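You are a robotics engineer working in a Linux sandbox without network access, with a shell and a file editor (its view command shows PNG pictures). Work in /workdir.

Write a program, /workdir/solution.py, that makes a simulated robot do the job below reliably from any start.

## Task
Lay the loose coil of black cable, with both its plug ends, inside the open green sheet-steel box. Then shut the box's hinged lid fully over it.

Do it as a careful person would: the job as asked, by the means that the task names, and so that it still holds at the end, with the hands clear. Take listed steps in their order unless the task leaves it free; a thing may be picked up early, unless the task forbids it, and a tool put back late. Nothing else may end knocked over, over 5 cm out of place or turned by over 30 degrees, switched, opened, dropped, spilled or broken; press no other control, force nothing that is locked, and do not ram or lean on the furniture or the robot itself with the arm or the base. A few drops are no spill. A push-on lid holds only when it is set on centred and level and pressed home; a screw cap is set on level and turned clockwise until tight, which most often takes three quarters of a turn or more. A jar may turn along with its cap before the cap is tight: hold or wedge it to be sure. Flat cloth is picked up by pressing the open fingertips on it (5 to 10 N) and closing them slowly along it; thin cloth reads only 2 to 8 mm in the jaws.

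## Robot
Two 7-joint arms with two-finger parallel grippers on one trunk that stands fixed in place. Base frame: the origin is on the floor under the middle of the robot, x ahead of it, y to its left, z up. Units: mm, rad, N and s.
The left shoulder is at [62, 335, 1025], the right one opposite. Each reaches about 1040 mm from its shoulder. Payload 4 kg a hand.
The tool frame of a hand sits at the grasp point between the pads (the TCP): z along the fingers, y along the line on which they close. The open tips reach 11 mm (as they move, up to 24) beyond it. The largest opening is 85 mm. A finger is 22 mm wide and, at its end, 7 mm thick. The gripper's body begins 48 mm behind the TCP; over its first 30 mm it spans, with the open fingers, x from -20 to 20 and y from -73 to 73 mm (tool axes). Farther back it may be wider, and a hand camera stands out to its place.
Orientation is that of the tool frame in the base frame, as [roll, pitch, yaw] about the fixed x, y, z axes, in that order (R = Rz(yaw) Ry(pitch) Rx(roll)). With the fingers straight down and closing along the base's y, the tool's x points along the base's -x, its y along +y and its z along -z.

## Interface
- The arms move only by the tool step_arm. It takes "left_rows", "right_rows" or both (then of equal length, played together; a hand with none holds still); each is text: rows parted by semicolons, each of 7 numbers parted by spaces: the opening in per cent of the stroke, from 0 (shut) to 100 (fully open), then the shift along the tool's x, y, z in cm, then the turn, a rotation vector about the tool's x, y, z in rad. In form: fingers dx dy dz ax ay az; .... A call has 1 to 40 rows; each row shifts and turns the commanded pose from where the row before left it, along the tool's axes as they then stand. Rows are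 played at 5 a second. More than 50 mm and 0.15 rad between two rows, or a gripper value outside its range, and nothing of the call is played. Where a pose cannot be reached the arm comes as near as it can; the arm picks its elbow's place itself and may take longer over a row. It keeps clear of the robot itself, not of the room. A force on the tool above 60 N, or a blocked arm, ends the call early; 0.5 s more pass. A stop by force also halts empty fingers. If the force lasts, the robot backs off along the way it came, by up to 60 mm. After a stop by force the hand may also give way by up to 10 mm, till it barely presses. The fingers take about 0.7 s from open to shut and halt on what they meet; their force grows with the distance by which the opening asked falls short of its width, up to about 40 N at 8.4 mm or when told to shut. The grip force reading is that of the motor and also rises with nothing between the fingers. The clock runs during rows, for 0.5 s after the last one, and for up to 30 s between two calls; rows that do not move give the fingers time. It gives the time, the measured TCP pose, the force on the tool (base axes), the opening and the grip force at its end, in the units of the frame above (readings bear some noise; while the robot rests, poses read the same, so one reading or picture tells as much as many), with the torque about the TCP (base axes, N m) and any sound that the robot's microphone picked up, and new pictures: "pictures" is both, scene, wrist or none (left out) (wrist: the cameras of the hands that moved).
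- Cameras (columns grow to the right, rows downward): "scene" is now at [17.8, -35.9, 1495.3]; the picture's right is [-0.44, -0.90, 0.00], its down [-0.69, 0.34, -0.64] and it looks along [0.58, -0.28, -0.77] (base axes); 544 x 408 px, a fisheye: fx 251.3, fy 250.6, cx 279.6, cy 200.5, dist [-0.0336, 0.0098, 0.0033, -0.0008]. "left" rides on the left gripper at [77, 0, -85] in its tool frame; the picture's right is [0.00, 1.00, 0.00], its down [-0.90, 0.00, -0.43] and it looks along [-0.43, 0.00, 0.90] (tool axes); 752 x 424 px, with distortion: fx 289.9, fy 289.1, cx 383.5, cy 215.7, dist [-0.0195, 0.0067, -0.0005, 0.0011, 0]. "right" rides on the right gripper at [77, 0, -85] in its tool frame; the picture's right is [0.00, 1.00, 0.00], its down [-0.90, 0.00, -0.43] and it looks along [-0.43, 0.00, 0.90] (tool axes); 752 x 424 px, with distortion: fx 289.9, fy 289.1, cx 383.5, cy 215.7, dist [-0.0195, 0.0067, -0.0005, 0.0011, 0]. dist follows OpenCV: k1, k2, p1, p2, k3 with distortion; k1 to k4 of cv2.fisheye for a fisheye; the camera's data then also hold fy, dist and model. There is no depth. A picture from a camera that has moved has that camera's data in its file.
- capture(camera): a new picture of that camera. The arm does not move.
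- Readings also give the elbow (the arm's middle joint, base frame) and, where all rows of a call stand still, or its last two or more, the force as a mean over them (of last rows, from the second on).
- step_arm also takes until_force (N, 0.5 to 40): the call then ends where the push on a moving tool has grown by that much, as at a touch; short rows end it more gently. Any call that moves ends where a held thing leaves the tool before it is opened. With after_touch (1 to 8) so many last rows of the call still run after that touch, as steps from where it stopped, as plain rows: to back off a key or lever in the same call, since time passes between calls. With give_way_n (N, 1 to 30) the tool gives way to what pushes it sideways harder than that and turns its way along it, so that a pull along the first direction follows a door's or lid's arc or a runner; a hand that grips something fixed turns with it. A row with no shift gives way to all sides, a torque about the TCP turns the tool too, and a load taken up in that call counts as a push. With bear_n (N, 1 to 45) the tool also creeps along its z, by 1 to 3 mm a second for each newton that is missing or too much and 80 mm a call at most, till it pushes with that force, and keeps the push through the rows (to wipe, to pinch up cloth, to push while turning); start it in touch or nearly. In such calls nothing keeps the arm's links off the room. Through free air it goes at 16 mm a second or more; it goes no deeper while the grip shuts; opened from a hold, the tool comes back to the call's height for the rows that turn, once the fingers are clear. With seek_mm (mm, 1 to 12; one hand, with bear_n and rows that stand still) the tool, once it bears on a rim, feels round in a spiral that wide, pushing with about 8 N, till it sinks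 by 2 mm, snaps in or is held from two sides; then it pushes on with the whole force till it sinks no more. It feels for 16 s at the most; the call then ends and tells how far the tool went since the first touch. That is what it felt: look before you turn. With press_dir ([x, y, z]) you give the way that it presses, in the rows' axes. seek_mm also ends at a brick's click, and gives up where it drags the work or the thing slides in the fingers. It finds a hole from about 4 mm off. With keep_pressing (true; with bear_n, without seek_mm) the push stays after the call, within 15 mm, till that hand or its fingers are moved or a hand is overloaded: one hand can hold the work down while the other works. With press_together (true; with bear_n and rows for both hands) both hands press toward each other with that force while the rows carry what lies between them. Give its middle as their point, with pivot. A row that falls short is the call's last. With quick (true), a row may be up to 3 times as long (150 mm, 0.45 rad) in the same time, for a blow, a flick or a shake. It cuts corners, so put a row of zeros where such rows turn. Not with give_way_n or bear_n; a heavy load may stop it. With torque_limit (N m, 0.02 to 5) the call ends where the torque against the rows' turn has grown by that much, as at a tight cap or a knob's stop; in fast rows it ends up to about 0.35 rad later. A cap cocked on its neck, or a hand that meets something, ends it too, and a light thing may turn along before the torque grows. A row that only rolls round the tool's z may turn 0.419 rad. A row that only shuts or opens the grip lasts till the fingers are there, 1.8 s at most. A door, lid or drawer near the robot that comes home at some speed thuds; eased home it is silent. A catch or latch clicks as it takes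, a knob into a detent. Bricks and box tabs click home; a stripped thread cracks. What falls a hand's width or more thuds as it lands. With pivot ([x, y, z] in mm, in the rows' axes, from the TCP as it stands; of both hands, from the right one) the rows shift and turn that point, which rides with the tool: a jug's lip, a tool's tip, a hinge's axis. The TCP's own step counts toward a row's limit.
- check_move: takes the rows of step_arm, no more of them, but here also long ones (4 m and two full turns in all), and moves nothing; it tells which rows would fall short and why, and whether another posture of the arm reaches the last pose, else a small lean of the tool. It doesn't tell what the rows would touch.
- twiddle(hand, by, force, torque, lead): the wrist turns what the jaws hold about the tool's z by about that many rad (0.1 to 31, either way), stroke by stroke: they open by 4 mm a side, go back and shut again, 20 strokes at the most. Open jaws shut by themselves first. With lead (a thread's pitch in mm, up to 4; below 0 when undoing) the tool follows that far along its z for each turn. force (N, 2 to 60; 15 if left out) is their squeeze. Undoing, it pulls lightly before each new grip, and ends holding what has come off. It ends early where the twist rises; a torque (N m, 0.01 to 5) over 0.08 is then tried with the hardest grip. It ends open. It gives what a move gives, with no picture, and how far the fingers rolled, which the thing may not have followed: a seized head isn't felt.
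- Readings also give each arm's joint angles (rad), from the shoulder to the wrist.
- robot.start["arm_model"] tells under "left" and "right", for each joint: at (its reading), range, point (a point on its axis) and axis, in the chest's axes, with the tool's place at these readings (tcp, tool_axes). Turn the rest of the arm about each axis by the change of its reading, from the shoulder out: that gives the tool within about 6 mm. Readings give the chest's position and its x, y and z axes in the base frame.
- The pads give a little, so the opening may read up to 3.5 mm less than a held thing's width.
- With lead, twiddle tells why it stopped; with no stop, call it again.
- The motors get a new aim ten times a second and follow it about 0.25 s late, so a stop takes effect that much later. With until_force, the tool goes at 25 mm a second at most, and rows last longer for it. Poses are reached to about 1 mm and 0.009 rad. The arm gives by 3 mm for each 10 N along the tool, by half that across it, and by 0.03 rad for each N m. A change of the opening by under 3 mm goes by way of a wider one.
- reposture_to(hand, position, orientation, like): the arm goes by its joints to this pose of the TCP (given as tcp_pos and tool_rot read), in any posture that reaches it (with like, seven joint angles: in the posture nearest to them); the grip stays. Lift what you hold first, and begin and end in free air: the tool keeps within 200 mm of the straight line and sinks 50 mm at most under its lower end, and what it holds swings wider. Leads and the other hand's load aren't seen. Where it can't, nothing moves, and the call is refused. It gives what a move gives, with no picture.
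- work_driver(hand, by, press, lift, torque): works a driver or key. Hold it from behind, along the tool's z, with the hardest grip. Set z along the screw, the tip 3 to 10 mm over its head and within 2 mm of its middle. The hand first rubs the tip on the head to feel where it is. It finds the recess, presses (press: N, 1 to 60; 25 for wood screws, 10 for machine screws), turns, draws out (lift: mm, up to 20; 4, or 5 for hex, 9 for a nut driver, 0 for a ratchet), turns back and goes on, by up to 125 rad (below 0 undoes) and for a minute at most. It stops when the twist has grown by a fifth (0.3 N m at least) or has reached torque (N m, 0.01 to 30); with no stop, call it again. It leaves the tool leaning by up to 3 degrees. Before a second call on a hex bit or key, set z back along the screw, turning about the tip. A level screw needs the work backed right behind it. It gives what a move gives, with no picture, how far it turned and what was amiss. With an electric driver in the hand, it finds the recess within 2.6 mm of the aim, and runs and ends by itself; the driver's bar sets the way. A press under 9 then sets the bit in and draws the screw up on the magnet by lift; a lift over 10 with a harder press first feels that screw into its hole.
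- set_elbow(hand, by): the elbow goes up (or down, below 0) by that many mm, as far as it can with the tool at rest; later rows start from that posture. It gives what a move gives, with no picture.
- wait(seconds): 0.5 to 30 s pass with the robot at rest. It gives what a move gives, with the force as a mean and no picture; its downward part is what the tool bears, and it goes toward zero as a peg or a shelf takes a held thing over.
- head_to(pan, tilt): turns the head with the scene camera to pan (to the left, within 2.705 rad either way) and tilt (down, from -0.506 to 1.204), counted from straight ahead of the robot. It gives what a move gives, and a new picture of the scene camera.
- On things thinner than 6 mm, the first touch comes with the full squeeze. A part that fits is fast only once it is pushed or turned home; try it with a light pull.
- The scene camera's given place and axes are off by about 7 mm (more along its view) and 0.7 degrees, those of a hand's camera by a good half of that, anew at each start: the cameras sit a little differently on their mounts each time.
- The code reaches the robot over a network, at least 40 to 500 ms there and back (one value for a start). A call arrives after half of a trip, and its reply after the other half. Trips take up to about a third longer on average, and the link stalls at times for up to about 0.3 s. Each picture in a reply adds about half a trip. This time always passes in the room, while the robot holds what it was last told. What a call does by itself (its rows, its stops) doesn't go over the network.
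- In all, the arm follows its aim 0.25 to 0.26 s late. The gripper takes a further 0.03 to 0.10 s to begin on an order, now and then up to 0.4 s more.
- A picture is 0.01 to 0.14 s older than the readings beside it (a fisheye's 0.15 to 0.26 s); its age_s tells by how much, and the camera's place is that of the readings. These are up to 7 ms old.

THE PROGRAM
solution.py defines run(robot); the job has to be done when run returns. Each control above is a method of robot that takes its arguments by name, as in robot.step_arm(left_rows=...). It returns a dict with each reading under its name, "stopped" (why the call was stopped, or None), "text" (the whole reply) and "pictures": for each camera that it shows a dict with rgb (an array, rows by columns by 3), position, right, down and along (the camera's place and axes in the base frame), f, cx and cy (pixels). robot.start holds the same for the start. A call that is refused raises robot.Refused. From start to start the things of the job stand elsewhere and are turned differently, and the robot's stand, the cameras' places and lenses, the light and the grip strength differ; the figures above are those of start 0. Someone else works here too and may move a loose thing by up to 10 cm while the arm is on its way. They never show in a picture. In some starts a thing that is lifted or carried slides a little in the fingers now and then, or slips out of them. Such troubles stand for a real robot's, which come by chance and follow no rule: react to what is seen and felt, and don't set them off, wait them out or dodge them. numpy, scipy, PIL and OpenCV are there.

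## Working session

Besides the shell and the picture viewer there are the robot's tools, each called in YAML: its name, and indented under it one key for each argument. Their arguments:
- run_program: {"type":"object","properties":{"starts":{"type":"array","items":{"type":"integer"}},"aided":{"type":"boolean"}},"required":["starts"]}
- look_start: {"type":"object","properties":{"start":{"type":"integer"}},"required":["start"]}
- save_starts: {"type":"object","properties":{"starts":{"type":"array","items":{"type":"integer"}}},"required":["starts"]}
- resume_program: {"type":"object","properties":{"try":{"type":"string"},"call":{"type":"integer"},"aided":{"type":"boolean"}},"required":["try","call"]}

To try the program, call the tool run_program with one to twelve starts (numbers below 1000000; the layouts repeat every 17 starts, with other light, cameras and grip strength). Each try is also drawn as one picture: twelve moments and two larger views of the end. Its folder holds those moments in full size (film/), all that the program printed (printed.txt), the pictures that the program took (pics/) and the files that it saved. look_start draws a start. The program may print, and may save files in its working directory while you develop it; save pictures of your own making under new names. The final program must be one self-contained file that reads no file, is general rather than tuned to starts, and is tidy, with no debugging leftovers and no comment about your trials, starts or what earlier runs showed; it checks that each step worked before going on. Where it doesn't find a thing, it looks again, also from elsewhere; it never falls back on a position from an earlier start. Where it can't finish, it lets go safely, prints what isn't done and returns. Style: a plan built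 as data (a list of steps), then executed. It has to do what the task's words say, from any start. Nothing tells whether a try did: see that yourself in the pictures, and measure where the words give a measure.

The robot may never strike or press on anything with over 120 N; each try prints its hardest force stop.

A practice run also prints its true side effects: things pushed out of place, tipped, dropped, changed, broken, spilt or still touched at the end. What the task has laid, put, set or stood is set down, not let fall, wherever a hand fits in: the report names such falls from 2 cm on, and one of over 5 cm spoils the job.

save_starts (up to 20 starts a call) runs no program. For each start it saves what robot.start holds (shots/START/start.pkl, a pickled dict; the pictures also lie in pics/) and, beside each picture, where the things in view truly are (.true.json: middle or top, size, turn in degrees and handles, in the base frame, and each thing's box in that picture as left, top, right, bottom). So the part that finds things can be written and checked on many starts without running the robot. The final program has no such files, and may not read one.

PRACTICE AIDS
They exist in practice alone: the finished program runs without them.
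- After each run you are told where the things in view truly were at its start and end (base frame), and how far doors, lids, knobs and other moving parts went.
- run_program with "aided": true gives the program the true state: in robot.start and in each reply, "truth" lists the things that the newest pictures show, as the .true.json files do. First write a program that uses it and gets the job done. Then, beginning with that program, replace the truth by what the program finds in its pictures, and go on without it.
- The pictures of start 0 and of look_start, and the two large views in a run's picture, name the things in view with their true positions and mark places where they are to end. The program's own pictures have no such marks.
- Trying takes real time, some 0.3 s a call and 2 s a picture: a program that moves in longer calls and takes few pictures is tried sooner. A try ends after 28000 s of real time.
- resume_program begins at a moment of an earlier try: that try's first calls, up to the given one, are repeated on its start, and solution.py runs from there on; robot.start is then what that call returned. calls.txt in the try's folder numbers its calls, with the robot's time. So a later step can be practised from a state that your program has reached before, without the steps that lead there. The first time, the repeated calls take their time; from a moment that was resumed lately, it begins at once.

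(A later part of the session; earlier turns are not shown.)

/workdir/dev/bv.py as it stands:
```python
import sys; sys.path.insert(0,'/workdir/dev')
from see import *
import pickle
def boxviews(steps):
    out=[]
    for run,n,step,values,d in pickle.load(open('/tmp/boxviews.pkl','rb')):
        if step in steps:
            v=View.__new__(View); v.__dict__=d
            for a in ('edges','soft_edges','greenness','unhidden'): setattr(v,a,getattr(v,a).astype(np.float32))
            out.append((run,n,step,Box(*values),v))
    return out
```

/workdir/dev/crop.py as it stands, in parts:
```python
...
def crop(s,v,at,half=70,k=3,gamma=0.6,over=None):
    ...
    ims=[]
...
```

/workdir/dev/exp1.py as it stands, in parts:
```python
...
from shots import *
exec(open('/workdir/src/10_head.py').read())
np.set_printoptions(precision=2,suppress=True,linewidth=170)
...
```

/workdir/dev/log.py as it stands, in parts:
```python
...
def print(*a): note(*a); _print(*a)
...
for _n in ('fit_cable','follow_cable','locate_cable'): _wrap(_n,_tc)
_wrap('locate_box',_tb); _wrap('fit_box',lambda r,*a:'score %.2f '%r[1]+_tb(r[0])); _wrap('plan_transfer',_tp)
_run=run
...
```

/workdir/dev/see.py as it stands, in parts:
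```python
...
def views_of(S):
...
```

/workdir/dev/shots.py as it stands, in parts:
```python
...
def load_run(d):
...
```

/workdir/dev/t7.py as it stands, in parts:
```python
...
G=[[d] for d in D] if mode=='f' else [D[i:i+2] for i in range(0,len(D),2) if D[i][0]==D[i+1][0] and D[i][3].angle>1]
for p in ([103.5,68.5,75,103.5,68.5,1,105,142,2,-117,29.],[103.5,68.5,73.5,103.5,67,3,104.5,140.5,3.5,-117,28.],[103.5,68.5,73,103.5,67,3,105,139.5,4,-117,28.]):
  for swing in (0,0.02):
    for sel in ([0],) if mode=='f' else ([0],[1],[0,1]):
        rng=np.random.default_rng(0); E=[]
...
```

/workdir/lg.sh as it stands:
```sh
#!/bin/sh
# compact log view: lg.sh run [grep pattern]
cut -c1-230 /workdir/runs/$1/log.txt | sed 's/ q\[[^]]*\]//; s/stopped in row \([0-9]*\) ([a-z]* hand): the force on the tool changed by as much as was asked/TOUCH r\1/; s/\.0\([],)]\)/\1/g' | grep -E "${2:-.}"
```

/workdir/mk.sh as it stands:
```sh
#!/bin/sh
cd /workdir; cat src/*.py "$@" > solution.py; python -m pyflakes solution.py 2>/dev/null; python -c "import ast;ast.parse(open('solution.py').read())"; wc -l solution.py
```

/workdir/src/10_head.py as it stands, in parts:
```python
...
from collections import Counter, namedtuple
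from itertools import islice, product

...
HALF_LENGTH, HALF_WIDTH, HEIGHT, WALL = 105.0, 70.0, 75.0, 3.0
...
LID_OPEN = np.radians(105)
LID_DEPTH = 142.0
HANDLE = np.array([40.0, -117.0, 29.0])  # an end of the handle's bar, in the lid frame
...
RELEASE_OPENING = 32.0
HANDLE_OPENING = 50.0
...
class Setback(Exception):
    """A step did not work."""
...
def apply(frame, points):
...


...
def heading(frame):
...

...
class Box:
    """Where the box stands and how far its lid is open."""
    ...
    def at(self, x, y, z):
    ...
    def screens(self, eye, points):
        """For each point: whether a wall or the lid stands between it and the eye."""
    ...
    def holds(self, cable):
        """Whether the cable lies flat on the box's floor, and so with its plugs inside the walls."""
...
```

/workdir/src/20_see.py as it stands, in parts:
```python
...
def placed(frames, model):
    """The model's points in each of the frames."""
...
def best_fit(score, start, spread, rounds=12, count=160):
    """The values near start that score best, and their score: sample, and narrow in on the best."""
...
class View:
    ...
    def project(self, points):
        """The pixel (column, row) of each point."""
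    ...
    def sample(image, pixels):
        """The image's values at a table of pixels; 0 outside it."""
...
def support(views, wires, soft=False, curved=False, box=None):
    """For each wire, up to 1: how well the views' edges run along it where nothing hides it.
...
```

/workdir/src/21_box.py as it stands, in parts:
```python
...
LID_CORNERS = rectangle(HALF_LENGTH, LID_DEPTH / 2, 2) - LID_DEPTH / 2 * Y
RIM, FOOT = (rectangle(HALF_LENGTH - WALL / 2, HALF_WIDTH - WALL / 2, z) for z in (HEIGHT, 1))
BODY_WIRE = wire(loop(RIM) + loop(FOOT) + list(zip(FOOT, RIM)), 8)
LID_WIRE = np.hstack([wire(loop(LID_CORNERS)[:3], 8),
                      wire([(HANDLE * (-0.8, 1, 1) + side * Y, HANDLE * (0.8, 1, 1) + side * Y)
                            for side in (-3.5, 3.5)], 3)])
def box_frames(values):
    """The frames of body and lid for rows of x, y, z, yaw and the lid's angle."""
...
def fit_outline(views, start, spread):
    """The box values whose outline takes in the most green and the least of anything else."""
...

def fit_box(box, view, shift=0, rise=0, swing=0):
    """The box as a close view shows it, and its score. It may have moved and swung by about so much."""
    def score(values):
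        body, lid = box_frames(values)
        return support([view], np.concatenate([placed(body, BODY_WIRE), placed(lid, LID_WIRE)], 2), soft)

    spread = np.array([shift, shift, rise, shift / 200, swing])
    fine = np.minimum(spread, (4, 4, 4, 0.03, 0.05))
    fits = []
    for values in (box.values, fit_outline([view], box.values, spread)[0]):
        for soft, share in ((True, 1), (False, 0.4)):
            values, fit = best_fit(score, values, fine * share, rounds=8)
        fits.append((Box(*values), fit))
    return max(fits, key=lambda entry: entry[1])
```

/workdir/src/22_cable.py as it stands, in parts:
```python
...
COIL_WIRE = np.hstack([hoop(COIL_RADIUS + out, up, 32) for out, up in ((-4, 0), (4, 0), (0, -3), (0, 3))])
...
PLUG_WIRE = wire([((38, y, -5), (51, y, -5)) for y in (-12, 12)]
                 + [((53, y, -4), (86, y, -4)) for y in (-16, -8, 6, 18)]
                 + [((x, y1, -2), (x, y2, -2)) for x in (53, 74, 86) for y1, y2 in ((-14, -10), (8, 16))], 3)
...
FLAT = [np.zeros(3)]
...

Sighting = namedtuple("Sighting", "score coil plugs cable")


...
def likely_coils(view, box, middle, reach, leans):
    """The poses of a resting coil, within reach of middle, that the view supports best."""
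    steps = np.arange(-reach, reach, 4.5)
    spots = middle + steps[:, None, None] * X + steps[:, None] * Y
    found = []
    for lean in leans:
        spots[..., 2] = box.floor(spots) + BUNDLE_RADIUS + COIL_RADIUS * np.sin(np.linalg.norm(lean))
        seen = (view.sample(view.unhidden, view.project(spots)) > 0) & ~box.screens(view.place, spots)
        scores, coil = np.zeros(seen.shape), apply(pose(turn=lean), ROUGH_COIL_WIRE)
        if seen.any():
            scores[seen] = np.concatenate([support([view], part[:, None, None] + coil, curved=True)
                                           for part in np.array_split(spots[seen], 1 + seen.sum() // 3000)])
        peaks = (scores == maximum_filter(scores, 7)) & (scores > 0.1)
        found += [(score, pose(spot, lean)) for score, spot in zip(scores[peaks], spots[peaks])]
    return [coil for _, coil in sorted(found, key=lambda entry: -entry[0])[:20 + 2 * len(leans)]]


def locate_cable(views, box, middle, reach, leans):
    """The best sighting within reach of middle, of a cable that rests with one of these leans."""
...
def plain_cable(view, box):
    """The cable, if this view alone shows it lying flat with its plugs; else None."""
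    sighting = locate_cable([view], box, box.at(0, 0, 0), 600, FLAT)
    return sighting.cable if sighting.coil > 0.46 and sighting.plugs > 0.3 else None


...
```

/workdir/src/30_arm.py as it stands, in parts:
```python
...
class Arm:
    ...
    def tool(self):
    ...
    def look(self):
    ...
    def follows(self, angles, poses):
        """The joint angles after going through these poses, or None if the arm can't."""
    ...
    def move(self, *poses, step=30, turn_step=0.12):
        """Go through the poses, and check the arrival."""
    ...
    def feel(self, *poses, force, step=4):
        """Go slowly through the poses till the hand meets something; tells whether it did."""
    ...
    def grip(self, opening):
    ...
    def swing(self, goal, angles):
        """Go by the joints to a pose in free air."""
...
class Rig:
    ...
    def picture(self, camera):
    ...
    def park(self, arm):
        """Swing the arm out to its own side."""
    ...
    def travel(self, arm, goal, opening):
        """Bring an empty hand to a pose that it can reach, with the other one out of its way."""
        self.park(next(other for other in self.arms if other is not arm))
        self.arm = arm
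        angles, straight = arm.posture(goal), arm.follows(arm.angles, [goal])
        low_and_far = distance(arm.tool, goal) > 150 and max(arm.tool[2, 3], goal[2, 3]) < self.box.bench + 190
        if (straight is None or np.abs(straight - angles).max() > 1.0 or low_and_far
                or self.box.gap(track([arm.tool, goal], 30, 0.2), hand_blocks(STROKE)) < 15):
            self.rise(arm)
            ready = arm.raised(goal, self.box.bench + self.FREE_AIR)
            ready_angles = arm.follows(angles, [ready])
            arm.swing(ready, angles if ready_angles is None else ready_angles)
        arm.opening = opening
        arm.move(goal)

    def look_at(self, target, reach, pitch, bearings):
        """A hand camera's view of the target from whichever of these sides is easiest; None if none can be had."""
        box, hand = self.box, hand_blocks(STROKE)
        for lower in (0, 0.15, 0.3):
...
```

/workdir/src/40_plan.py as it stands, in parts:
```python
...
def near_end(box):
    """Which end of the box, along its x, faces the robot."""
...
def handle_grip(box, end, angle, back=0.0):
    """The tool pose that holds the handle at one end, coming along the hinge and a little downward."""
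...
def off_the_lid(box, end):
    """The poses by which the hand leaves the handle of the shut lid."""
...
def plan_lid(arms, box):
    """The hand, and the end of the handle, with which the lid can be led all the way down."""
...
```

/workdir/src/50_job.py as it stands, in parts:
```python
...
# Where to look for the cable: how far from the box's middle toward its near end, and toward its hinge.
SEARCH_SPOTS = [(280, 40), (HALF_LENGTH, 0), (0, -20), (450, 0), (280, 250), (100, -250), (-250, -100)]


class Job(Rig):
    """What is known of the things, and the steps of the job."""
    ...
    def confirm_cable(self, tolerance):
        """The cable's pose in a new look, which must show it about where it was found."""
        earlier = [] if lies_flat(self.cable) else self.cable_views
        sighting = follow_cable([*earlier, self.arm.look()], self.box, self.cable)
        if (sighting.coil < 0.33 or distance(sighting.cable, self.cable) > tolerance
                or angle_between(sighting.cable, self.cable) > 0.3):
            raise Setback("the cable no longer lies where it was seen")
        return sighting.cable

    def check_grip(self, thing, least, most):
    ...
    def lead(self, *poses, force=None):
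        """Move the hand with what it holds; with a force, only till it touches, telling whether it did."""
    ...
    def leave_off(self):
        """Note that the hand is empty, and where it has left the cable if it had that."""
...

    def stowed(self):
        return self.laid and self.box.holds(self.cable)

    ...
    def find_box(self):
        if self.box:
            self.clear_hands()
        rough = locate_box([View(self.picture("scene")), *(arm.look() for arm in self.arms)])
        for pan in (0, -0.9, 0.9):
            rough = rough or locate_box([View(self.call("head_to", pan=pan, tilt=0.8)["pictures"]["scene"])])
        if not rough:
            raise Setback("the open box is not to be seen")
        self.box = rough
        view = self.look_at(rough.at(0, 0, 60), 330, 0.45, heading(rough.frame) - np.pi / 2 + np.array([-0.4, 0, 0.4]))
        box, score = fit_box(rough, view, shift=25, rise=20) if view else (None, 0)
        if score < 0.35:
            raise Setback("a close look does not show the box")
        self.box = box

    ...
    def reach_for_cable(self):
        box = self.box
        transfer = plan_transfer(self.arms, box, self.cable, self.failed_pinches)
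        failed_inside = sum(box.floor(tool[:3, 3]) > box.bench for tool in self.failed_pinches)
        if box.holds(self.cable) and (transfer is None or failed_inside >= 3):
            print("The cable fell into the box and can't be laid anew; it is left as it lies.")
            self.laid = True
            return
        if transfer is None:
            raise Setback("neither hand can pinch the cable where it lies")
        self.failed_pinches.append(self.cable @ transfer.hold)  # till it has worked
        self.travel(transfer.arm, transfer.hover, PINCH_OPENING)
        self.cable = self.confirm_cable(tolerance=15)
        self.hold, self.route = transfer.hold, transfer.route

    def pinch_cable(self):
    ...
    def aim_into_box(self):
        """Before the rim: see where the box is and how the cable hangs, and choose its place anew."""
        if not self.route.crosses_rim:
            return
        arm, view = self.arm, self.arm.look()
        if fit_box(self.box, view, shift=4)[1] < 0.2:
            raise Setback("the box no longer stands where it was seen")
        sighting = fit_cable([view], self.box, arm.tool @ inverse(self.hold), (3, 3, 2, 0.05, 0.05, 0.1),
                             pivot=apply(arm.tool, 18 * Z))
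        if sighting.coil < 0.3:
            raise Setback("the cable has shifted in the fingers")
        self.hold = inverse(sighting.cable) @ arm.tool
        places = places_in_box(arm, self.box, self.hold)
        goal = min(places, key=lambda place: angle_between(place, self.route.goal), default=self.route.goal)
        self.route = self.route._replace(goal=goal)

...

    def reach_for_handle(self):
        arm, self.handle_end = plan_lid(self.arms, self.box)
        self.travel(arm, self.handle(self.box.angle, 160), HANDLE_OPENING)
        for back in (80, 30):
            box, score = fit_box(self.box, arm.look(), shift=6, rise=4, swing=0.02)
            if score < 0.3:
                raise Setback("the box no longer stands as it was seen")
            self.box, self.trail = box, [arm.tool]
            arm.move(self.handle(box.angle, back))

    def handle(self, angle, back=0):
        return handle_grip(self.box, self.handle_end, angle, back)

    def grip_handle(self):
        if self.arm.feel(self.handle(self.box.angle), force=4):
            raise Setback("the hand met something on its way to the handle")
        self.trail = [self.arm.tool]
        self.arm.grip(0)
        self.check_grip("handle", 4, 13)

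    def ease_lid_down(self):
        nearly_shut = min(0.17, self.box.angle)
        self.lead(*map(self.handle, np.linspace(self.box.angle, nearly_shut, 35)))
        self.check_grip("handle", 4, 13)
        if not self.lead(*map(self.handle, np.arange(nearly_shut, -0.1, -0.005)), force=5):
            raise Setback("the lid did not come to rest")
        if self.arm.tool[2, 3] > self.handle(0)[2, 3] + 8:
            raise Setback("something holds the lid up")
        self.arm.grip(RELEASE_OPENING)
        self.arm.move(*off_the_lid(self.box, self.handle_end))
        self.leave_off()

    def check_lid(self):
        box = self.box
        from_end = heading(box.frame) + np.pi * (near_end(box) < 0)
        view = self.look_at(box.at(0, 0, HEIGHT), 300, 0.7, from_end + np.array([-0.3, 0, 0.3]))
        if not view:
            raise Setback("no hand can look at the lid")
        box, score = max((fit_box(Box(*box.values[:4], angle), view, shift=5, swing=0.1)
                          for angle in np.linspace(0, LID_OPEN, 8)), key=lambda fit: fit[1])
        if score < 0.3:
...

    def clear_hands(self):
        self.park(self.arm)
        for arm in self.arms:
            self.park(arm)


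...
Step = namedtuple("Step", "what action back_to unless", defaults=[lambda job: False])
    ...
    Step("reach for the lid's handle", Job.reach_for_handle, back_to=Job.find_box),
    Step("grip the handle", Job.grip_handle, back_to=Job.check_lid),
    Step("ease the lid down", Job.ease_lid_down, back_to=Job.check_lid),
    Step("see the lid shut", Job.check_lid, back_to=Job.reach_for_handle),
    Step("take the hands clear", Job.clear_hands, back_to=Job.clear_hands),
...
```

```bash
cd /workdir; export OMP_NUM_THREADS=1; python - <<'E'
s=open('dev/t7.py').read()
i=s.index('for p in (['); j=s.index('\n',i)
s=s[:i]+'for p in ([103.5,68.5,74,103.5,68.5,3,104.5,141,2,-117,28.5],[103.5,68.5,74,103,68,3,104,141,3,-117,28.5],[103,68,74.5,103,68,3,104,140.5,2,-117,29],[103.5,68.5,73,103.5,68.5,3,105,140,2,-117,29]):'+s[j:]
s=s.replace("for swing in (0,0.02):","for swing in (0,):").replace("([0],[1],[0,1])","([0,1],)")
open('dev/t7.py','w').write(s)
E
python dev/t7.py f > /tmp/a.txt & python dev/t7.py h > /tmp/b.txt; wait; cat /tmp/a.txt /tmp/b.txt
```

```text
74 0 [0] mean [ 0.7  0.8 -2.7  0.3  0.  -0.1  0.6 -2.7 57.4] sd [1.5 0.9 1.1 0.5 0.  1.3 1.  1.1 1.6] zrange -5.0 -0.2 min 53
74 0 [0] mean [ 0.6  0.3 -2.4  0.3  0.  -0.2  0.1 -2.4 57.2] sd [1.6 0.9 1.1 0.5 0.  1.3 1.  1.1 1.6] zrange -4.8 -0.4 min 53
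74.5 0 [0] mean [ 0.7  0.1 -1.7  0.3  0.  -0.  -0.2 -1.7 57.3] sd [1.6 0.9 1.2 0.5 0.  1.2 1.  1.2 1.7] zrange -3.8 0.8 min 53
73 0 [0] mean [ 0.7  0.9 -2.1  0.2  0.   0.2  0.8 -2.1 57.7] sd [1.6 0.9 1.  0.5 0.  1.4 1.  1.  1.7] zrange -4.1 -0.2 min 54
74 0 [0, 1] mean [-0.2  1.3 -0.5 -0.1  0.   0.   1.3 -0.5 53.9] sd [1.5 1.1 1.3 0.5 0.  0.9 1.  1.3 1.4] zrange -3.6 1.5 min 50
74 0 [0, 1] mean [-0.5  1.6 -0.6  0.1  0.  -0.7  1.6 -0.6 54. ] sd [1.4 1.1 1.4 0.5 0.  0.8 1.  1.4 1.5] zrange -3.5 1.7 min 50
74.5 0 [0, 1] mean [-0.7  2.1 -0.2  0.   0.  -0.8  2.1 -0.2 54. ] sd [1.4 1.1 1.2 0.4 0.  0.8 1.  1.2 1.5] zrange -3.7 1.6 min 50
73 0 [0, 1] mean [-0.1  1.3 -0.2 -0.1  0.   0.2  1.4 -0.2 54. ] sd [1.5 1.3 1.3 0.4 0.  1.1 1.3 1.3 1.3] zrange -2.9 2.6 min 50
```

```bash
cd /workdir; export OMP_NUM_THREADS=1; python - <<'E'
p='src/10_head.py'; s=open(p).read()
s=s.replace("LID_DEPTH = 142.0","LID_DEPTH = 140.0"); open(p,'w').write(s)
p='src/21_box.py'; s=open(p).read()
s=s.replace("for z in (HEIGHT, 1))","for z in (HEIGHT - 2, WALL))")
i=s.index("def fit_box"); 
s=s[:i]+'''def fit_box(box, views, shift=0, rise=0, swing=0):
    """The box as close views show it, and its score. It may have moved and swung by about so much."""
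    def score(values):
        body, lid = box_frames(values)
        return support(views, np.concatenate([placed(body, BODY_WIRE), placed(lid, LID_WIRE)], 2), soft)

    spread = np.array([shift, shift, rise, shift / 200, swing])
    fine = np.minimum(spread, (4, 4, 4, 0.03, 0.05))
    fits = []
    for values in (box.values, fit_outline(views, box.values, spread)[0]):
        for soft, share in ((True, 1), (False, 0.4)):
            values, fit = best_fit(score, values, fine * share, rounds=8)
        fits.append((Box(*values), fit))
    return max(fits, key=lambda entry: entry[1])


def fit_lid(box, view):
    """The box with its lid at whichever angle the view shows, and the score of the lid alone."""
    boxes = [fit_box(Box(*box.values[:4], angle), [view], shift=5, swing=0.1)[0]
             for angle in np.linspace(0, LID_OPEN, 8)]
    scores = support([view], placed(np.array([each.lid() for each in boxes]), LID_WIRE))
    return boxes[scores.argmax()], scores.max()
'''
open(p,'w').write(s)
E
cat > dev/t8.py <<'E'
import sys; sys.path.insert(0,'/workdir/dev')
from bv import *
for run,n,step,b,v in boxviews(['check_lid']):
    if run<'011': continue
    box=Box(*(b.values+(1,2,-1,0.01,0)))
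    boxes = [fit_box(Box(*box.values[:4], angle), [v], shift=5, swing=0.1)[0] for angle in np.linspace(0, LID_OPEN, 8)]
    scores = support([v], placed(np.array([each.lid() for each in boxes]), LID_WIRE))
    print(run,n,round(np.degrees(b.angle)),' '.join('%.0f:%.2f'%(np.degrees(x.angle),s) for x,s in zip(boxes,scores)),flush=True)
E
python dev/t8.py > /tmp/a.txt & (python dev/ttilt.py 0; ) > /tmp/b.txt; wait; cat /tmp/a.txt /tmp/b.txt; python dev/ttilt.py 1
```

```text
011_start0 96 0 2:0.78 2:0.78 2:0.78 41:0.27 84:0.20 84:0.20 104:0.35 104:0.35
011_start1 67 0 1:0.82 1:0.82 1:0.82 74:0.33 74:0.33 74:0.33 74:0.33 74:0.33
012_start2 58 105 -2:0.71 9:0.59 -2:0.71 -18:0.60 106:0.80 106:0.80 106:0.80 106:0.80
012_start2 86 0 3:0.75 3:0.75 3:0.75 35:0.30 84:0.22 84:0.22 84:0.22 105:0.30
012_start3 43 0 1:0.83 1:0.83 1:0.83 72:0.37 72:0.37 72:0.37 72:0.37 72:0.37
012_start4 43 0 0:0.83 0:0.83 0:0.83 72:0.33 72:0.33 72:0.33 72:0.33 72:0.33
012_start5 51 0 1:0.81 1:0.81 1:0.81 1:0.81 73:0.36 73:0.37 73:0.36 73:0.36
012_start6 40 0 1:0.78 1:0.78 1:0.78 36:0.29 85:0.21 85:0.21 104:0.35 104:0.35
012_start7 67 0 1:0.83 1:0.83 1:0.83 76:0.31 75:0.31 75:0.31 75:0.31 75:0.31
012_start8 49 0 2:0.78 2:0.78 3:0.78 43:0.23 86:0.25 86:0.25 86:0.25 108:0.33
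012_start9 47 104 -2:0.69 8:0.58 -2:0.69 -2:0.69 104:0.78 104:0.78 104:0.74 105:0.77
012_start9 65 0 1:0.82 1:0.82 1:0.82 74:0.36 74:0.36 74:0.36 74:0.36 74:0.36
010_start23 1 true tilt 64 0.50 (0.43 0.16) tilt  0 off 318 2s
010_start23 2 true tilt 64 0.41 (0.32 0.28) tilt  0 off 298 3s | 0.87 (0.55 0.59) tilt 63 off   1 13s
010_start23 3 true tilt 64 0.42 (0.34 0.23) tilt  0 off 298 4s | 0.76 (0.47 0.60) tilt 63 off   1 23s
010_start19 1 true tilt 90 0.46 (0.37 0.24) tilt  0 off 329 1s
010_start19 2 true tilt 90 0.33 (0.27 0.23) tilt  0 off 308 3s | 0.40 (0.28 0.41) tilt 90 off  87 15s
010_start19 3 true tilt 90 0.35 (0.29 0.22) tilt  0 off 327 5s | 0.64 (0.42 0.52) tilt 90 off   7 18s
010_start20 1 true tilt 0 0.83 (0.53 0.56) tilt  0 off   2 1s
010_start20 2 true tilt 0 0.56 (0.40 0.40) tilt  0 off   2 2s | 0.59 (0.43 0.37) tilt 64 off  86 10s
010_start20 3 true tilt 0 0.61 (0.42 0.43) tilt  0 off   2 3s | 0.61 (0.44 0.39) tilt 12 off   3 20s
010_start34 1 true tilt 0 0.68 (0.57 0.20) tilt  0 off  42 1s
010_start34 2 true tilt 0 0.49 (0.43 0.15) tilt  0 off  45 2s | 0.58 (0.45 0.29) tilt 19 off  12 15s
010_start34 3 true tilt 0 0.54 (0.44 0.23) tilt  0 off  43 5s | 0.58 (0.45 0.29) tilt 19 off  40 22s
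010_start18 1 true tilt 180 0.50 (0.44 0.14) tilt  0 off   5 2s
010_start18 2 true tilt 180 0.51 (0.45 0.14) tilt  0 off  32 4s | 0.39 (0.30 0.32) tilt 71 off 394 17s
010_start18 3 true tilt 180 0.52 (0.46 0.14) tilt  0 off  33 6s | 0.39 (0.30 0.27) tilt 70 off 394 24s
010_start27 1 true tilt 47 0.46 (0.41 0.12) tilt  0 off 325 2s
010_start27 2 true tilt 47 0.50 (0.46 0.09) tilt  0 off  43 3s | 1.04 (0.65 0.61) tilt 45 off   7 16s
010_start27 3 true tilt 47 0.43 (0.38 0.14) tilt  0 off  43 6s | 0.95 (0.59 0.60) tilt 46 off   6 28s
010_start22 1 true tilt 90 0.49 (0.39 0.26) tilt  0 off 260 2s
010_start22 2 true tilt 90 0.35 (0.31 0.14) tilt  0 off 214 2s | 0.47 (0.32 0.48) tilt 82 off  18 14s
010_start22 3 true tilt 90 0.40 (0.33 0.22) tilt  0 off 251 4s | 0.41 (0.29 0.43) tilt 57 off 170 20s
010_start25 1 true tilt 0 0.69 (0.47 0.47) tilt  0 off   2 2s
010_start25 2 true tilt 0 0.46 (0.33 0.38) tilt  0 off   5 3s | 0.48 (0.31 0.55) tilt 67 off  56 11s
010_start25 3 true tilt 0 0.47 (0.33 0.39) tilt  0 off   5 3s | 0.46 (0.33 0.36) tilt 17 off   9 17s
010_start33 1 true tilt 0 0.78 (0.52 0.49) tilt  0 off   5 1s
010_start33 2 true tilt 0 0.51 (0.38 0.34) tilt  0 off   7 4s | 0.51 (0.38 0.33) tilt 24 off  27 13s
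Still running in the background as job /tmp/bash_jobs.1000/208f06ea478e (pid 4968).
```

```bash
cd /workdir; export OMP_NUM_THREADS=1; cat > /tmp/f.py <<'E'
import sys; sys.path.insert(0,'/workdir/dev')
from crop import *
for s,v,c in views_of(load_run('/workdir/runs/011_start1')[:5]):
    if s['step']=='find_cable':
        g=locate_cable([v],Box(*s['box']),np.array([1126,-36,782.]),30,FLAT); print(g[:3])
        a=crop(s,v,g.cable[:3,3],half=70,k=3,gamma=0.8,over=[(apply(g.cable,np.hstack([COIL_WIRE[:,:64],PLUG_WIRE])[0]),(0,255,255))])
        im=picture(s)['rgb'][...,::-1]; cv2.imwrite('/tmp/f.png',np.hstack([im[:420],a]))
E
python /tmp/f.py
```

```text
(np.float32(0.62433165), np.float32(0.48713222), np.float32(0.28164724))
```

View /tmp/f.png

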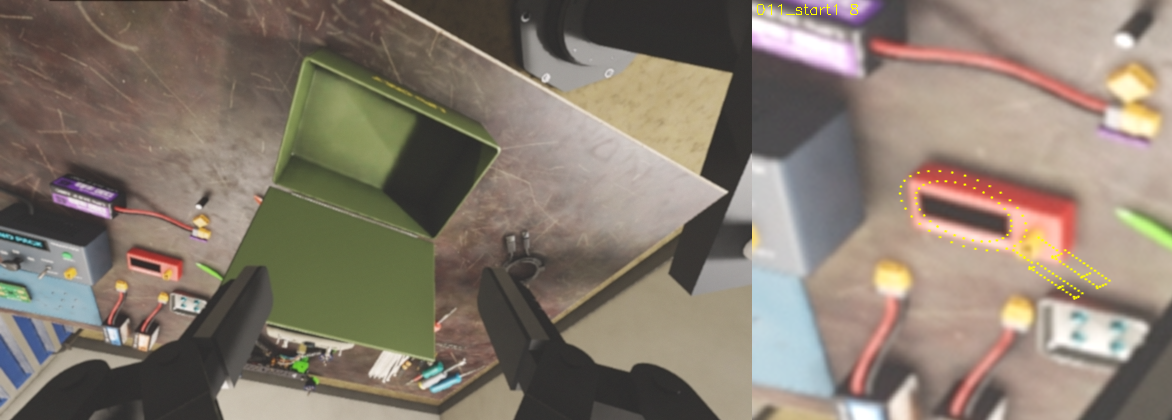

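```bash
cd /workdir; export OMP_NUM_THREADS=1; python - <<'E'
p='src/21_box.py'; s=open(p).read()
i=s.index("def fit_lid"); 
s=s[:i]+'''def fit_lid(box, view):
    """The box with its lid as far open as the view shows it, or None.

    A bare rim looks much like a shut lid, so of the angles that fit, the widest counts.
    """
    boxes = [fit_box(Box(*box.values[:4], angle), [view], shift=5, swing=0.1)[0]
             for angle in np.linspace(0, LID_OPEN, 8)]
    scores = support([view], placed(np.array([each.lid() for each in boxes]), LID_WIRE))
    return max(compress(boxes, scores > 0.55), key=lambda each: each.angle, default=None)
'''
open(p,'w').write(s)
p='src/10_head.py'; s=open(p).read()
s=s.replace("import islice, product","import compress, islice, product"); open(p,'w').write(s)

p='src/22_cable.py'; s=open(p).read()
s=s.replace('''        seen = (view.sample(view.unhidden, view.project(spots)) > 0) & ~box.screens(view.place, spots)
''','''        seen = ((view.sample(view.unhidden, view.project(spots)) > 0) & ~box.screens(view.place, spots)
                & (np.linalg.norm(spots - view.place, axis=-1) < SIGHT_RANGE))
''')
s=s.replace('''
Sighting = namedtuple''','''SIGHT_RANGE = 500.0  # farther off, a coil is too small in the picture to tell it from other things

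Sighting = namedtuple''')
s=s.replace('''    sighting = locate_cable([view], box, box.at(0, 0, 0), 600, FLAT)
    return sighting.cable if sighting.coil > 0.46 and sighting.plugs > 0.3 else None''','''    sighting = locate_cable([view], box, np.r_[view.place[:2], box.bench], SIGHT_RANGE, FLAT)
    return sighting.cable if sighting.coil > 0.44 and sighting.plugs > 0.35 else None''')
open(p,'w').write(s)

p='src/30_arm.py'; s=open(p).read()
s=s.replace('''            ready_angles = arm.follows(angles, [ready])
            arm.swing(ready, angles if ready_angles is None else ready_angles)
''','''            ready_angles = arm.follows(angles, [ready])
            angles = angles if ready_angles is None else ready_angles
            try:
                arm.swing(ready, angles)
            except Setback:  # too wide a swing for one go
                self.park(arm)
                arm.swing(ready, angles)
''')
open(p,'w').write(s)

p='src/50_job.py'; s=open(p).read()
s=s.replace("fit_box(rough, view,","fit_box(rough, [view],").replace("fit_box(self.box, view, shift=4)","fit_box(self.box, [view], shift=4)")
s=s.replace('''        """The cable's pose in a new look, which must show it about where it was found."""''','''        """A new sighting of the cable, which must show it about where it was found."""''')
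s=s.replace('''            raise Setback("the cable no longer lies where it was seen")
        return sighting.cable
''','''            raise Setback("the cable no longer lies where it was seen")
        return sighting
''')
s=s.replace('''        self.cable = self.confirm_cable(tolerance=15)
        self.hold, self.route = transfer.hold, transfer.route
''','''        sighting = self.confirm_cable(tolerance=15)
        if sighting.plugs < 0.25 and not box.holds(self.cable):
            raise Setback("its plugs are not where they were thought to be")
        self.cable, self.hold, self.route = sighting.cable, transfer.hold, transfer.route
''')
s=s.replace("        if sighting.coil < 0.3:\n","        if sighting.coil < 0.3 or sighting.plugs < 0.2:\n")
i=s.index("    def reach_for_handle"); j=s.index("    def clear_hands")
s=s[:i]+'''    def reach_for_handle(self):
        arm, self.handle_end = plan_lid(self.arms, self.box)
        self.travel(arm, self.handle(self.box.angle, 160), HANDLE_OPENING)
        views = []
        for back in (80, 30):
            views.append(arm.look())
            box, score = fit_box(self.box, views, shift=6, rise=4, swing=0.02)
            if score < 0.4:
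                raise Setback("the box no longer stands as it was seen")
            self.box, self.trail = box, [arm.tool]
            arm.move(self.handle(box.angle, back))

    def grip_handle(self):
        if self.arm.feel(self.handle(self.box.angle), force=4):
            raise Setback("the hand met something on its way to the handle")
        self.trail = [self.arm.tool]
        self.arm.grip(0)
        self.check_grip("handle", 4, 13)

    def lower_lid(self):
        self.lead(*map(self.handle, np.linspace(self.box.angle, min(NEARLY_SHUT, self.box.angle), 35)))
        self.check_grip("handle", 4, 13)

    def ease_lid_home(self):
        arm, last_arc = self.arm, [self.handle(angle) for angle in np.linspace(NEARLY_SHUT, -0.05, 40)]
        for _ in range(3):  # a jolt of the box can feel like a touch
            self.lead(*(tool for tool in last_arc if tool[2, 3] < arm.tool[2, 3]), force=6)
            if arm.tool[2, 3] < self.handle(0)[2, 3] + 6:
                break
        else:
            raise Setback("something holds the lid up")
        arm.grip(RELEASE_OPENING)
        arm.move(*off_the_lid(self.box, self.handle_end))
        self.leave_off()

    def look_at_lid(self):
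        box = self.box
        from_end = heading(box.frame) + np.pi * (near_end(box) < 0) + np.array([-0.3, 0, 0.3])
        for pitch in (0.7, 0.4):
            view = self.look_at(box.at(0, 0, HEIGHT), 300, pitch, from_end)
            seen = view and fit_lid(box, view)
            if seen:
                self.box = seen
                return
        raise Setback("the pictures do not show how it stands")

    def check_lid(self):
        if self.box.angle > 0.1:
            raise Setback(f"it stands open by {np.degrees(self.box.angle):.0f} degrees")

'''+s[j:]
s=s.replace('''    def stowed(self):''','''    def handle(self, angle, back=0):
        return handle_grip(self.box, self.handle_end, angle, back)

    def stowed(self):''')
s=s.replace('''    Step("grip the handle", Job.grip_handle, back_to=Job.check_lid),
    Step("ease the lid down", Job.ease_lid_down, back_to=Job.check_lid),
''','''    Step("grip the handle", Job.grip_handle, back_to=Job.look_at_lid),
    Step("lower the lid", Job.lower_lid, back_to=Job.look_at_lid),
    Step("ease the lid home", Job.ease_lid_home, back_to=Job.look_at_lid),
    Step("look at the lid", Job.look_at_lid, back_to=Job.look_at_lid),
''')
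s=s.replace('''(-250, -100)]
''','''(-250, -100)]
NEARLY_SHUT = 0.14  # the lid's angle from which it is eased home by feel
''')
open(p,'w').write(s)
E
sed -i "s/_wrap('plan_transfer',_tp)/_wrap('plan_transfer',_tp); _wrap('fit_lid',_tb)/" dev/log.py
./mk.sh dev/log.py; cat /tmp/bash_jobs.1000/208f06ea478e/stdout | tail -4
```

```text
1321 solution.py
010_start33 1 true tilt 0 0.78 (0.52 0.49) tilt  0 off   5 1s
010_start33 2 true tilt 0 0.51 (0.38 0.34) tilt  0 off   7 4s | 0.51 (0.38 0.33) tilt 24 off  27 13s
010_start33 3 true tilt 0 0.57 (0.42 0.35) tilt  0 off   5 4s | 0.55 (0.43 0.27) tilt 11 off   7 18s
010_start29 1 true tilt 0 1.22 (0.78 0.57) tilt  0 off   1 1s
```

run_program:
  starts: [10,11,12,13,14,15,16,17,18,19,20,21]
  aided: true

```text
start 10: the program ran to its end; ended at 230 s after 73 calls; force stops 0; side effects: none; picture: runs/013_start10/film.png
truly, at the start (base frame, mm): coiled cable middle [578.0, 75.0, 787.0], turned 128.0 degrees; steel battery box top [693.0, -156.0, 783.0], turned -45.0 degrees; battery box lid middle [759.0, -89.0, 927.0], turned to 105.0 degrees (shut 0.0, open 105.0); steel battery box middle [693.0, -156.0, 817.0], turned -45.0 degrees
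truly, at the end (base frame, mm): battery box lid middle [694.0, -153.0, 859.0], turned to -0.0 degrees (shut 0.0, open 105.0)
truly, parts that move: battery box lid turns from 0 (shut) to 105 (open) degrees: 105 at the start, -0 to 105 on the way, -0 at the end; transmitter model wheel turns from 0 (shut) to 360 (open) degrees: -0 at the start, -0 to -0 on the way, -0 at the end; roll stick turns from 0 (shut) to 22 (open) degrees: -0 at the start, -0 to -0 on the way, -0 at the end; arm switch turns from -16 (shut) to 16 (open) degrees: -16 at the start, -16 to -16 on the way, -16 at the end
Could not lift the cable: the cable is not in the fingers.
Could not lift the cable: the cable is not in the fingers.
The cable lies in the box and the lid is shut.

start 11: the program ran to its end; ended at 248 s after 83 calls; force stops 0; side effects: none; picture: runs/013_start11/film.png
truly, at the start (base frame, mm): coiled cable middle [620.0, 109.0, 787.0], turned 18.0 degrees; steel battery box top [693.0, -156.0, 783.0], turned -45.0 degrees; battery box lid middle [759.0, -89.0, 927.0], turned to 105.0 degrees (shut 0.0, open 105.0); steel battery box middle [693.0, -156.0, 817.0], turned -45.0 degrees
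truly, at the end (base frame, mm): battery box lid middle [694.0, -156.0, 859.0], turned to -0.0 degrees (shut 0.0, open 105.0)
truly, parts that move: battery box lid turns from 0 (shut) to 105 (open) degrees: 105 at the start, -0 to 105 on the way, -0 at the end; beeper switch turns from -16 (shut) to 16 (open) degrees: -16 at the start, -16 to -16 on the way, -16 at the end
Could not pinch the coil: the cable no longer lies where it was seen.
Could not see the whole cable inside the box: it is not in the box yet.
Could not carry the cable: the right hand was stopped in row 3 (right hand): the held thing left the tool; the commanded pose is now the measured one.
75 ease_lid_home ['heard: thud']
The cable lies in the box and the lid is shut.

start 12: the program ran to its end; ended at 157 s after 44 calls; force stops 0; side effects: none; picture: runs/013_start12/film.png
truly, at the start (base frame, mm): coiled cable middle [580.0, 90.0, 787.0], turned 16.0 degrees; steel battery box top [693.0, -85.0, 783.0], turned -45.0 degrees; battery box lid middle [759.0, -19.0, 927.0], turned to 105.0 degrees (shut 0.0, open 105.0)
truly, at the end (base frame, mm): battery box lid middle [693.0, -85.0, 859.0], turned to -0.0 degrees (shut 0.0, open 105.0)
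truly, parts that move: battery box lid turns from 0 (shut) to 105 (open) degrees: 105 at the start, -0 to 105 on the way, -0 at the end; transmitter model wheel turns from 0 (shut) to 360 (open) degrees: -0 at the start, -0 to -0 on the way, -0 at the end; pitch stick turns from 0 (shut) to 24 (open) degrees: -0.1 at the start, -0.1 to -0.1 on the way, -0.1 at the end; roll stick turns from 0 (shut) to 22 (open) degrees: -0 at the start, -0 to -0 on the way, -0 at the end
36 ease_lid_home ['heard: thud']
The cable lies in the box and the lid is shut.

start 13: the program ran to its end; ended at 168 s after 51 calls; force stops 0; side effects: none; picture: runs/013_start13/film.png
truly, at the start (base frame, mm): coiled cable middle [435.0, 46.0, 787.0], turned -45.0 degrees; steel battery box top [693.0, -85.0, 783.0], turned -45.0 degrees; battery box lid middle [759.0, -19.0, 927.0], turned to 105.0 degrees (shut 0.0, open 105.0); steel battery box middle [693.0, -85.0, 817.0], turned -45.0 degrees
truly, at the end (base frame, mm): battery box lid middle [693.0, -85.0, 859.0], turned to -0.0 degrees (shut 0.0, open 105.0)
truly, parts that move: battery box lid turns from 0 (shut) to 105 (open) degrees: 105 at the start, -0 to 105 on the way, -0 at the end; transmitter model wheel turns from 0 (shut) to 360 (open) degrees: -0 at the start, -0 to -0 on the way, -0 at the end; roll stick turns from 0 (shut) to 22 (open) degrees: -0 at the start, -0 to -0 on the way, -0 at the end; throttle stick turns from -24 (shut) to 24 (open) degrees: -24 at the start, -24 to -24 on the way, -24 at the end; yaw stick turns from 0 (shut) to 22 (open) degrees: -0 at the start, -0 to -0 on the way, -0 at the end
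Could not pinch the coil: the cable no longer lies where it was seen.
The cable lies in the box and the lid is shut.

start 14: the program ran to its end; ended at 192 s after 53 calls; force stops 0; side effects: none; picture: runs/013_start14/film.png
truly, at the start (base frame, mm): coiled cable middle [519.0, 119.0, 787.0], turned -151.0 degrees; steel battery box top [728.0, -120.0, 783.0], turned -45.0 degrees; battery box lid middle [794.0, -54.0, 927.0], turned to 105.0 degrees (shut 0.0, open 105.0)
truly, at the end (base frame, mm): battery box lid middle [727.0, -120.0, 859.0], turned to -0.0 degrees (shut 0.0, open 105.0)
truly, parts that move: battery box lid turns from 0 (shut) to 105 (open) degrees: 105 at the start, -0 to 105 on the way, -0 at the end
The cable lies in the box and the lid is shut.

start 15: the program ran to its end; ended at 164 s after 47 calls; force stops 0; side effects: none; picture: runs/013_start15/film.png
truly, at the start (base frame, mm): coiled cable middle [369.0, 168.0, 787.0], turned 7.0 degrees; steel battery box top [693.0, -85.0, 783.0], turned -45.0 degrees; battery box lid middle [759.0, -19.0, 927.0], turned to 105.0 degrees (shut 0.0, open 105.0)
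truly, at the end (base frame, mm): battery box lid middle [692.0, -84.0, 859.0], turned to -0.0 degrees (shut 0.0, open 105.0)
truly, parts that move: battery box lid turns from 0 (shut) to 105 (open) degrees: 105 at the start, 0 to 105 on the way, -0 at the end
39 ease_lid_home ['heard: thud']
The cable lies in the box and the lid is shut.

start 16: the program ran to its end; ended at 160 s after 44 calls; force stops 0; side effects: none; picture: runs/013_start16/film.png
truly, at the start (base frame, mm): coiled cable middle [448.0, -3.0, 787.0], turned -54.0 degrees; steel battery box top [658.0, -120.0, 783.0], turned -45.0 degrees; battery box lid middle [724.0, -54.0, 927.0], turned to 105.0 degrees (shut 0.0, open 105.0)
truly, at the end (base frame, mm): battery box lid middle [659.0, -120.0, 859.0], turned to -0.0 degrees (shut 0.0, open 105.0)
truly, parts that move: battery box lid turns from 0 (shut) to 105 (open) degrees: 105 at the start, -0 to 105 on the way, -0 at the end; transmitter model wheel turns from 0 (shut) to 360 (open) degrees: -0 at the start, -0 to -0 on the way, -0 at the end; roll stick turns from 0 (shut) to 22 (open) degrees: -0 at the start, -0 to -0 on the way, -0 at the end; throttle stick turns from -24 (shut) to 24 (open) degrees: -24 at the start, -24 to -24 on the way, -24 at the end; yaw stick turns from 0 (shut) to 22 (open) degrees: -0 at the start, -0 to -0 on the way, -0 at the end; arm switch turns from -16 (shut) to 16 (open) degrees: -16 at the start, -16 to -16 on the way, -16 at the end
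The cable lies in the box and the lid is shut.

start 17: the program ran to its end; ended at 195 s after 54 calls; force stops 0; side effects: none; picture: runs/013_start17/film.png
truly, at the start (base frame, mm): coiled cable middle [500.0, 92.0, 787.0], turned -135.0 degrees; steel battery box top [693.0, -156.0, 783.0], turned -45.0 degrees; battery box lid middle [759.0, -89.0, 927.0], turned to 105.0 degrees (shut 0.0, open 105.0); steel battery box middle [693.0, -156.0, 817.0], turned -45.0 degrees
truly, at the end (base frame, mm): battery box lid middle [689.0, -154.0, 859.0], turned to -0.0 degrees (shut 0.0, open 105.0)
truly, parts that move: battery box lid turns from 0 (shut) to 105 (open) degrees: 105 at the start, -0 to 105 on the way, -0 at the end; beeper switch turns from -16 (shut) to 16 (open) degrees: -16 at the start, -16 to -16 on the way, -16 at the end; transmitter model wheel turns from 0 (shut) to 360 (open) degrees: -0 at the start, -0 to -0 on the way, -0 at the end; roll stick turns from 0 (shut) to 22 (open) degrees: -0 at the start, -0 to -0 on the way, -0 at the end; yaw stick turns from 0 (shut) to 22 (open) degrees: -0 at the start, -0 to -0 on the way, -0 at the end; arm switch turns from -16 (shut) to 16 (open) degrees: -16 at the start, -16 to -16 on the way, -16 at the end
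Could not pinch the coil: the cable no longer lies where it was seen.
The cable lies in the box and the lid is shut.

start 18: the program ran to its end; ended at 199 s after 55 calls; force stops 0; side effects: none; picture: runs/013_start18/film.png
truly, at the start (base frame, mm): coiled cable middle [514.0, 169.0, 787.0], turned -92.0 degrees; steel battery box top [658.0, -120.0, 783.0], turned -45.0 degrees; battery box lid middle [724.0, -54.0, 927.0], turned to 105.0 degrees (shut 0.0, open 105.0)
truly, at the end (base frame, mm): battery box lid middle [656.0, -122.0, 859.0], turned to -0.0 degrees (shut 0.0, open 105.0)
truly, parts that move: battery box lid turns from 0 (shut) to 105 (open) degrees: 105 at the start, 0 to 105 on the way, -0 at the end; beeper switch turns from -16 (shut) to 16 (open) degrees: -16 at the start, -16 to -16 on the way, -16 at the end; transmitter model wheel turns from 0 (shut) to 360 (open) degrees: -0 at the start, -0 to -0 on the way, -0 at the end; pitch stick turns from 0 (shut) to 24 (open) degrees: -0.1 at the start, -0.1 to -0.1 on the way, -0.1 at the end; roll stick turns from 0 (shut) to 22 (open) degrees: -0 at the start, -0 to -0 on the way, -0 at the end; yaw stick turns from 0 (shut) to 22 (open) degrees: -0 at the start, -0 to -0 on the way, -0 at the end
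Could not pinch the coil: the cable no longer lies where it was seen.
47 ease_lid_home ['heard: thud']
The cable lies in the box and the lid is shut.

start 19: the program ran to its end; ended at 173 s after 52 calls; force stops 0; side effects: none; picture: runs/013_start19/film.png
truly, at the start (base frame, mm): coiled cable middle [456.0, 166.0, 787.0], turned 30.0 degrees; steel battery box top [658.0, -120.0, 783.0], turned -45.0 degrees; battery box lid middle [724.0, -54.0, 927.0], turned to 105.0 degrees (shut 0.0, open 105.0)
truly, at the end (base frame, mm): battery box lid middle [655.0, -121.0, 859.0], turned to -0.0 degrees (shut 0.0, open 105.0)
truly, parts that move: battery box lid turns from 0 (shut) to 105 (open) degrees: 105 at the start, -0 to 105 on the way, -0 at the end; transmitter model wheel turns from 0 (shut) to 360 (open) degrees: -0 at the start, -0 to -0 on the way, -0 at the end; pitch stick turns from 0 (shut) to 24 (open) degrees: -0.1 at the start, -0.1 to -0.1 on the way, -0.1 at the end; roll stick turns from 0 (shut) to 22 (open) degrees: -0 at the start, -0 to -0 on the way, -0 at the end; throttle stick turns from -24 (shut) to 24 (open) degrees: -24 at the start, -24 to -24 on the way, -24 at the end; yaw stick turns from 0 (shut) to 22 (open) degrees: -0 at the start, -0 to -0 on the way, -0 at the end
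Could not pinch the coil: the cable no longer lies where it was seen.
44 ease_lid_home ['heard: thud']
The cable lies in the box and the lid is shut.

start 20: the program ran to its end; ended at 170 s after 47 calls; force stops 0; side effects: none; picture: runs/013_start20/film.png
truly, at the start (base frame, mm): coiled cable middle [379.0, 93.0, 787.0], turned 143.0 degrees; steel battery box top [693.0, -85.0, 783.0], turned -45.0 degrees; battery box lid middle [759.0, -19.0, 927.0], turned to 105.0 degrees (shut 0.0, open 105.0)
truly, at the end (base frame, mm): battery box lid middle [694.0, -87.0, 859.0], turned to -0.0 degrees (shut 0.0, open 105.0)
truly, parts that move: battery box lid turns from 0 (shut) to 105 (open) degrees: 105 at the start, -0 to 105 on the way, -0 at the end; pitch stick turns from 0 (shut) to 24 (open) degrees: -0.1 at the start, -0.1 to -0.1 on the way, -0.1 at the end
The cable lies in the box and the lid is shut.

start 21: the program ran to its end; ended at 159 s after 45 calls; force stops 0; side effects: none; picture: runs/013_start21/film.png
truly, at the start (base frame, mm): coiled cable middle [400.0, 50.0, 787.0], turned -15.0 degrees; steel battery box top [622.0, -85.0, 783.0], turned -45.0 degrees; battery box lid middle [688.0, -19.0, 927.0], turned to 105.0 degrees (shut 0.0, open 105.0); steel battery box middle [622.0, -85.0, 817.0], turned -45.0 degrees
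truly, at the end (base frame, mm): battery box lid middle [623.0, -84.0, 859.0], turned to -0.0 degrees (shut 0.0, open 105.0)
truly, parts that move: battery box lid turns from 0 (shut) to 105 (open) degrees: 105 at the start, -0 to 105 on the way, -0 at the end; transmitter model wheel turns from 0 (shut) to 360 (open) degrees: -0 at the start, -0 to -0 on the way, -0 at the end; roll stick turns from 0 (shut) to 22 (open) degrees: -0 at the start, -0 to -0 on the way, -0 at the end; arm switch turns from -16 (shut) to 16 (open) degrees: -16 at the start, -16 to -16 on the way, -16 at the end
The cable lies in the box and the lid is shut.
```

```bash
cd /workdir; cat > dev/stats.py <<'E'
import re,sys,glob,collections,numpy as np
S=collections.defaultdict(list)
for d in sorted(sum((glob.glob('/workdir/runs/%s_*'%a) for a in sys.argv[1:]),[])):
    step=''; k=0
    for l in open(d+'/log.txt'):
        m=re.match(r'\s*\d+\s+(\w+) PIC',l)
        if m: step=m[1]
        m=re.match(r'\s+> (\w+) score ([-\d.]+)(?: coil ([-\d.]+) plugs ([-\d.]+))?',l)
        if m:
            e=re.search(r'ERR \[(.*?)\]',l); err=np.linalg.norm(np.array(e[1].split(),float)[:2]) if e else 0
            S[step,m[1],'ok' if err<20 else 'FALSE'].append([float(x or 0) for x in m.groups()[1:]]+[err])
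        m=re.match(r'\s+> fit_lid.* lid ([-\d.]+)',l)
        if m: S['lid','',''].append([float(m[1]),0,0,0])
np.set_printoptions(precision=2,suppress=True)
for k,v in S.items(): v=np.array(v); print(k,len(v),'min',v.min(0),'max',v.max(0))
E
python dev/stats.py 013; for s in 11 12 15 18 19 13 14 16 20; do ./lg.sh 013_start$s 'lower_lid|ease_lid_home .*w[78]|fit_box' | tail -n 3 | sed 's/      > fit_box.*ERR/   boxerr/'; done
```

```text
('find_box', 'fit_box', 'ok') 12 min [0.53 0.   0.   0.71] max [0.59 0.   0.   4.01]
('find_cable', 'locate_cable', 'ok') 22 min [0.79 0.59 0.34 0.64] max [1.34 0.84 0.63 6.43]
('reach_for_cable', 'follow_cable', 'ok') 21 min [1.06 0.7  0.44 0.1 ] max [1.38 0.86 0.62 9.22]
('pinch_cable', 'follow_cable', 'ok') 16 min [0.79 0.59 0.32 0.58] max [ 1.14  0.73  0.67 11.04]
('aim_into_box', 'fit_box', 'ok') 11 min [0.26 0.   0.   0.32] max [0.43 0.   0.   9.29]
('aim_into_box', 'fit_cable', 'ok') 12 min [0.78 0.49 0.6  0.14] max [1.17 0.73 0.64 6.13]
('check_cable', 'locate_cable', 'ok') 13 min [1.02 0.68 0.39 0.36] max [1.28 0.8  0.6  8.43]
('reach_for_handle', 'fit_box', 'ok') 24 min [0.5 0.  0.  1. ] max [0.59 0.   0.   3.98]
('lid', '', '') 12 min [-0.3  0.   0.   0. ] max [1.5 0.  0.  0. ]
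('find_cable', 'locate_cable', 'FALSE') 7 min [  0.38   0.29   0.16 221.71] max [  0.54   0.44   0.28 638.14]
('pinch_cable', 'follow_cable', 'FALSE') 5 min [ 0.12  0.1   0.06 57.57] max [ 0.26  0.24  0.25 69.94]
('aim_into_box', 'fit_box', 'FALSE') 1 min [ 0.28  0.    0.   20.33] max [ 0.28  0.    0.   20.33]
   boxerr [-0.5  2.6  0.5] 1.2s
 74  211.8 lower_lid l [638.3, -157.6, 904.2] w8.0 F[0.5, -1.6, 0.4]  
 75  219.7 ease_lid_home l [638.3, -160.5, 887.7] w8.0 F[0.2, -0.5, -1.4] TOUCH r36 ['heard: thud']
   boxerr [ 1.  -0.   2.3] 1.2s
 35  123.3 lower_lid l [639, -88.7, 906.2] w7.7 F[-2.5, -0.2, 0.2]  
 36  130.4 ease_lid_home l [640, -92.3, 889.8] w7.7 F[-0.1, -0.6, -0.8] TOUCH r33 ['heard: thud']
   boxerr [ 2.   0.3 -0.2] 1.4s
 38  130.0 lower_lid l [641.3, -89.3, 901.7] w8.1 F[-1.7, -0.7, -0.1]  
 39  138.4 ease_lid_home l [640.2, -91.8, 884.5] w8.1 F[0.5, -0.9, -1.8] TOUCH r38 ['heard: thud']
   boxerr [-1.8 -0.2  1.5] 1.0s
 46  164.7 lower_lid l [605, -123.3, 906.4] w8.0 F[-0.9, -2.2, -0.8]  
 47  172.9 ease_lid_home l [601.3, -127.6, 886] w8.0 F[-1.1, -1.5, -2.1] TOUCH r38 ['heard: thud']
   boxerr [-0.4 -2.   1.9] 1.4s
 43  138.7 lower_lid l [604, -125.3, 906.5] w8.0 F[0.7, -2.6, -0.4]  
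 44  146.9 ease_lid_home l [603.2, -129.4, 885.5] w8.0 F[-0.6, -1.3, -0.3] TOUCH r38 ['heard: thud']
   boxerr [ 0.8  2.3 -0.7] 1.3s
 42  135.9 lower_lid l [643.3, -85.8, 900] w7.8 F[-0.1, 0.1, -0.2]  
 43  143.2 ease_lid_home l [638, -90.6, 887] w7.8 F[1.7, -0.5, 0.4] TOUCH r34 
   boxerr [-0.1  2.1 -1. ] 1.4s
 44  156.2 lower_lid l [675.9, -121.7, 898.7] w8.2 F[1.5, 2.8, -1]  
 45  164.4 ease_lid_home l [672.4, -126.1, 885] w8.2 F[0, -0.4, 1.2] TOUCH r37 
   boxerr [ 1.8  1.6 -2.2] 1.4s
 35  126.4 lower_lid l [607.6, -123.3, 898.6] w8.2 F[-0.1, -0.2, -0.1]  
 36  133.3 ease_lid_home l [604.3, -126.4, 887.5] w8.2 F[-0.5, -0.8, -0.1] TOUCH r31 
   boxerr [ 1.3  0.8 -1.1] 1.4s
 38  133.5 lower_lid l [641.8, -88.1, 898.7] w8.1 F[-1.4, -1.1, 0.2]  
 39  140.9 ease_lid_home l [639.1, -92.5, 887.6] w8.1 F[-3.2, 0, 1] TOUCH r34 
```

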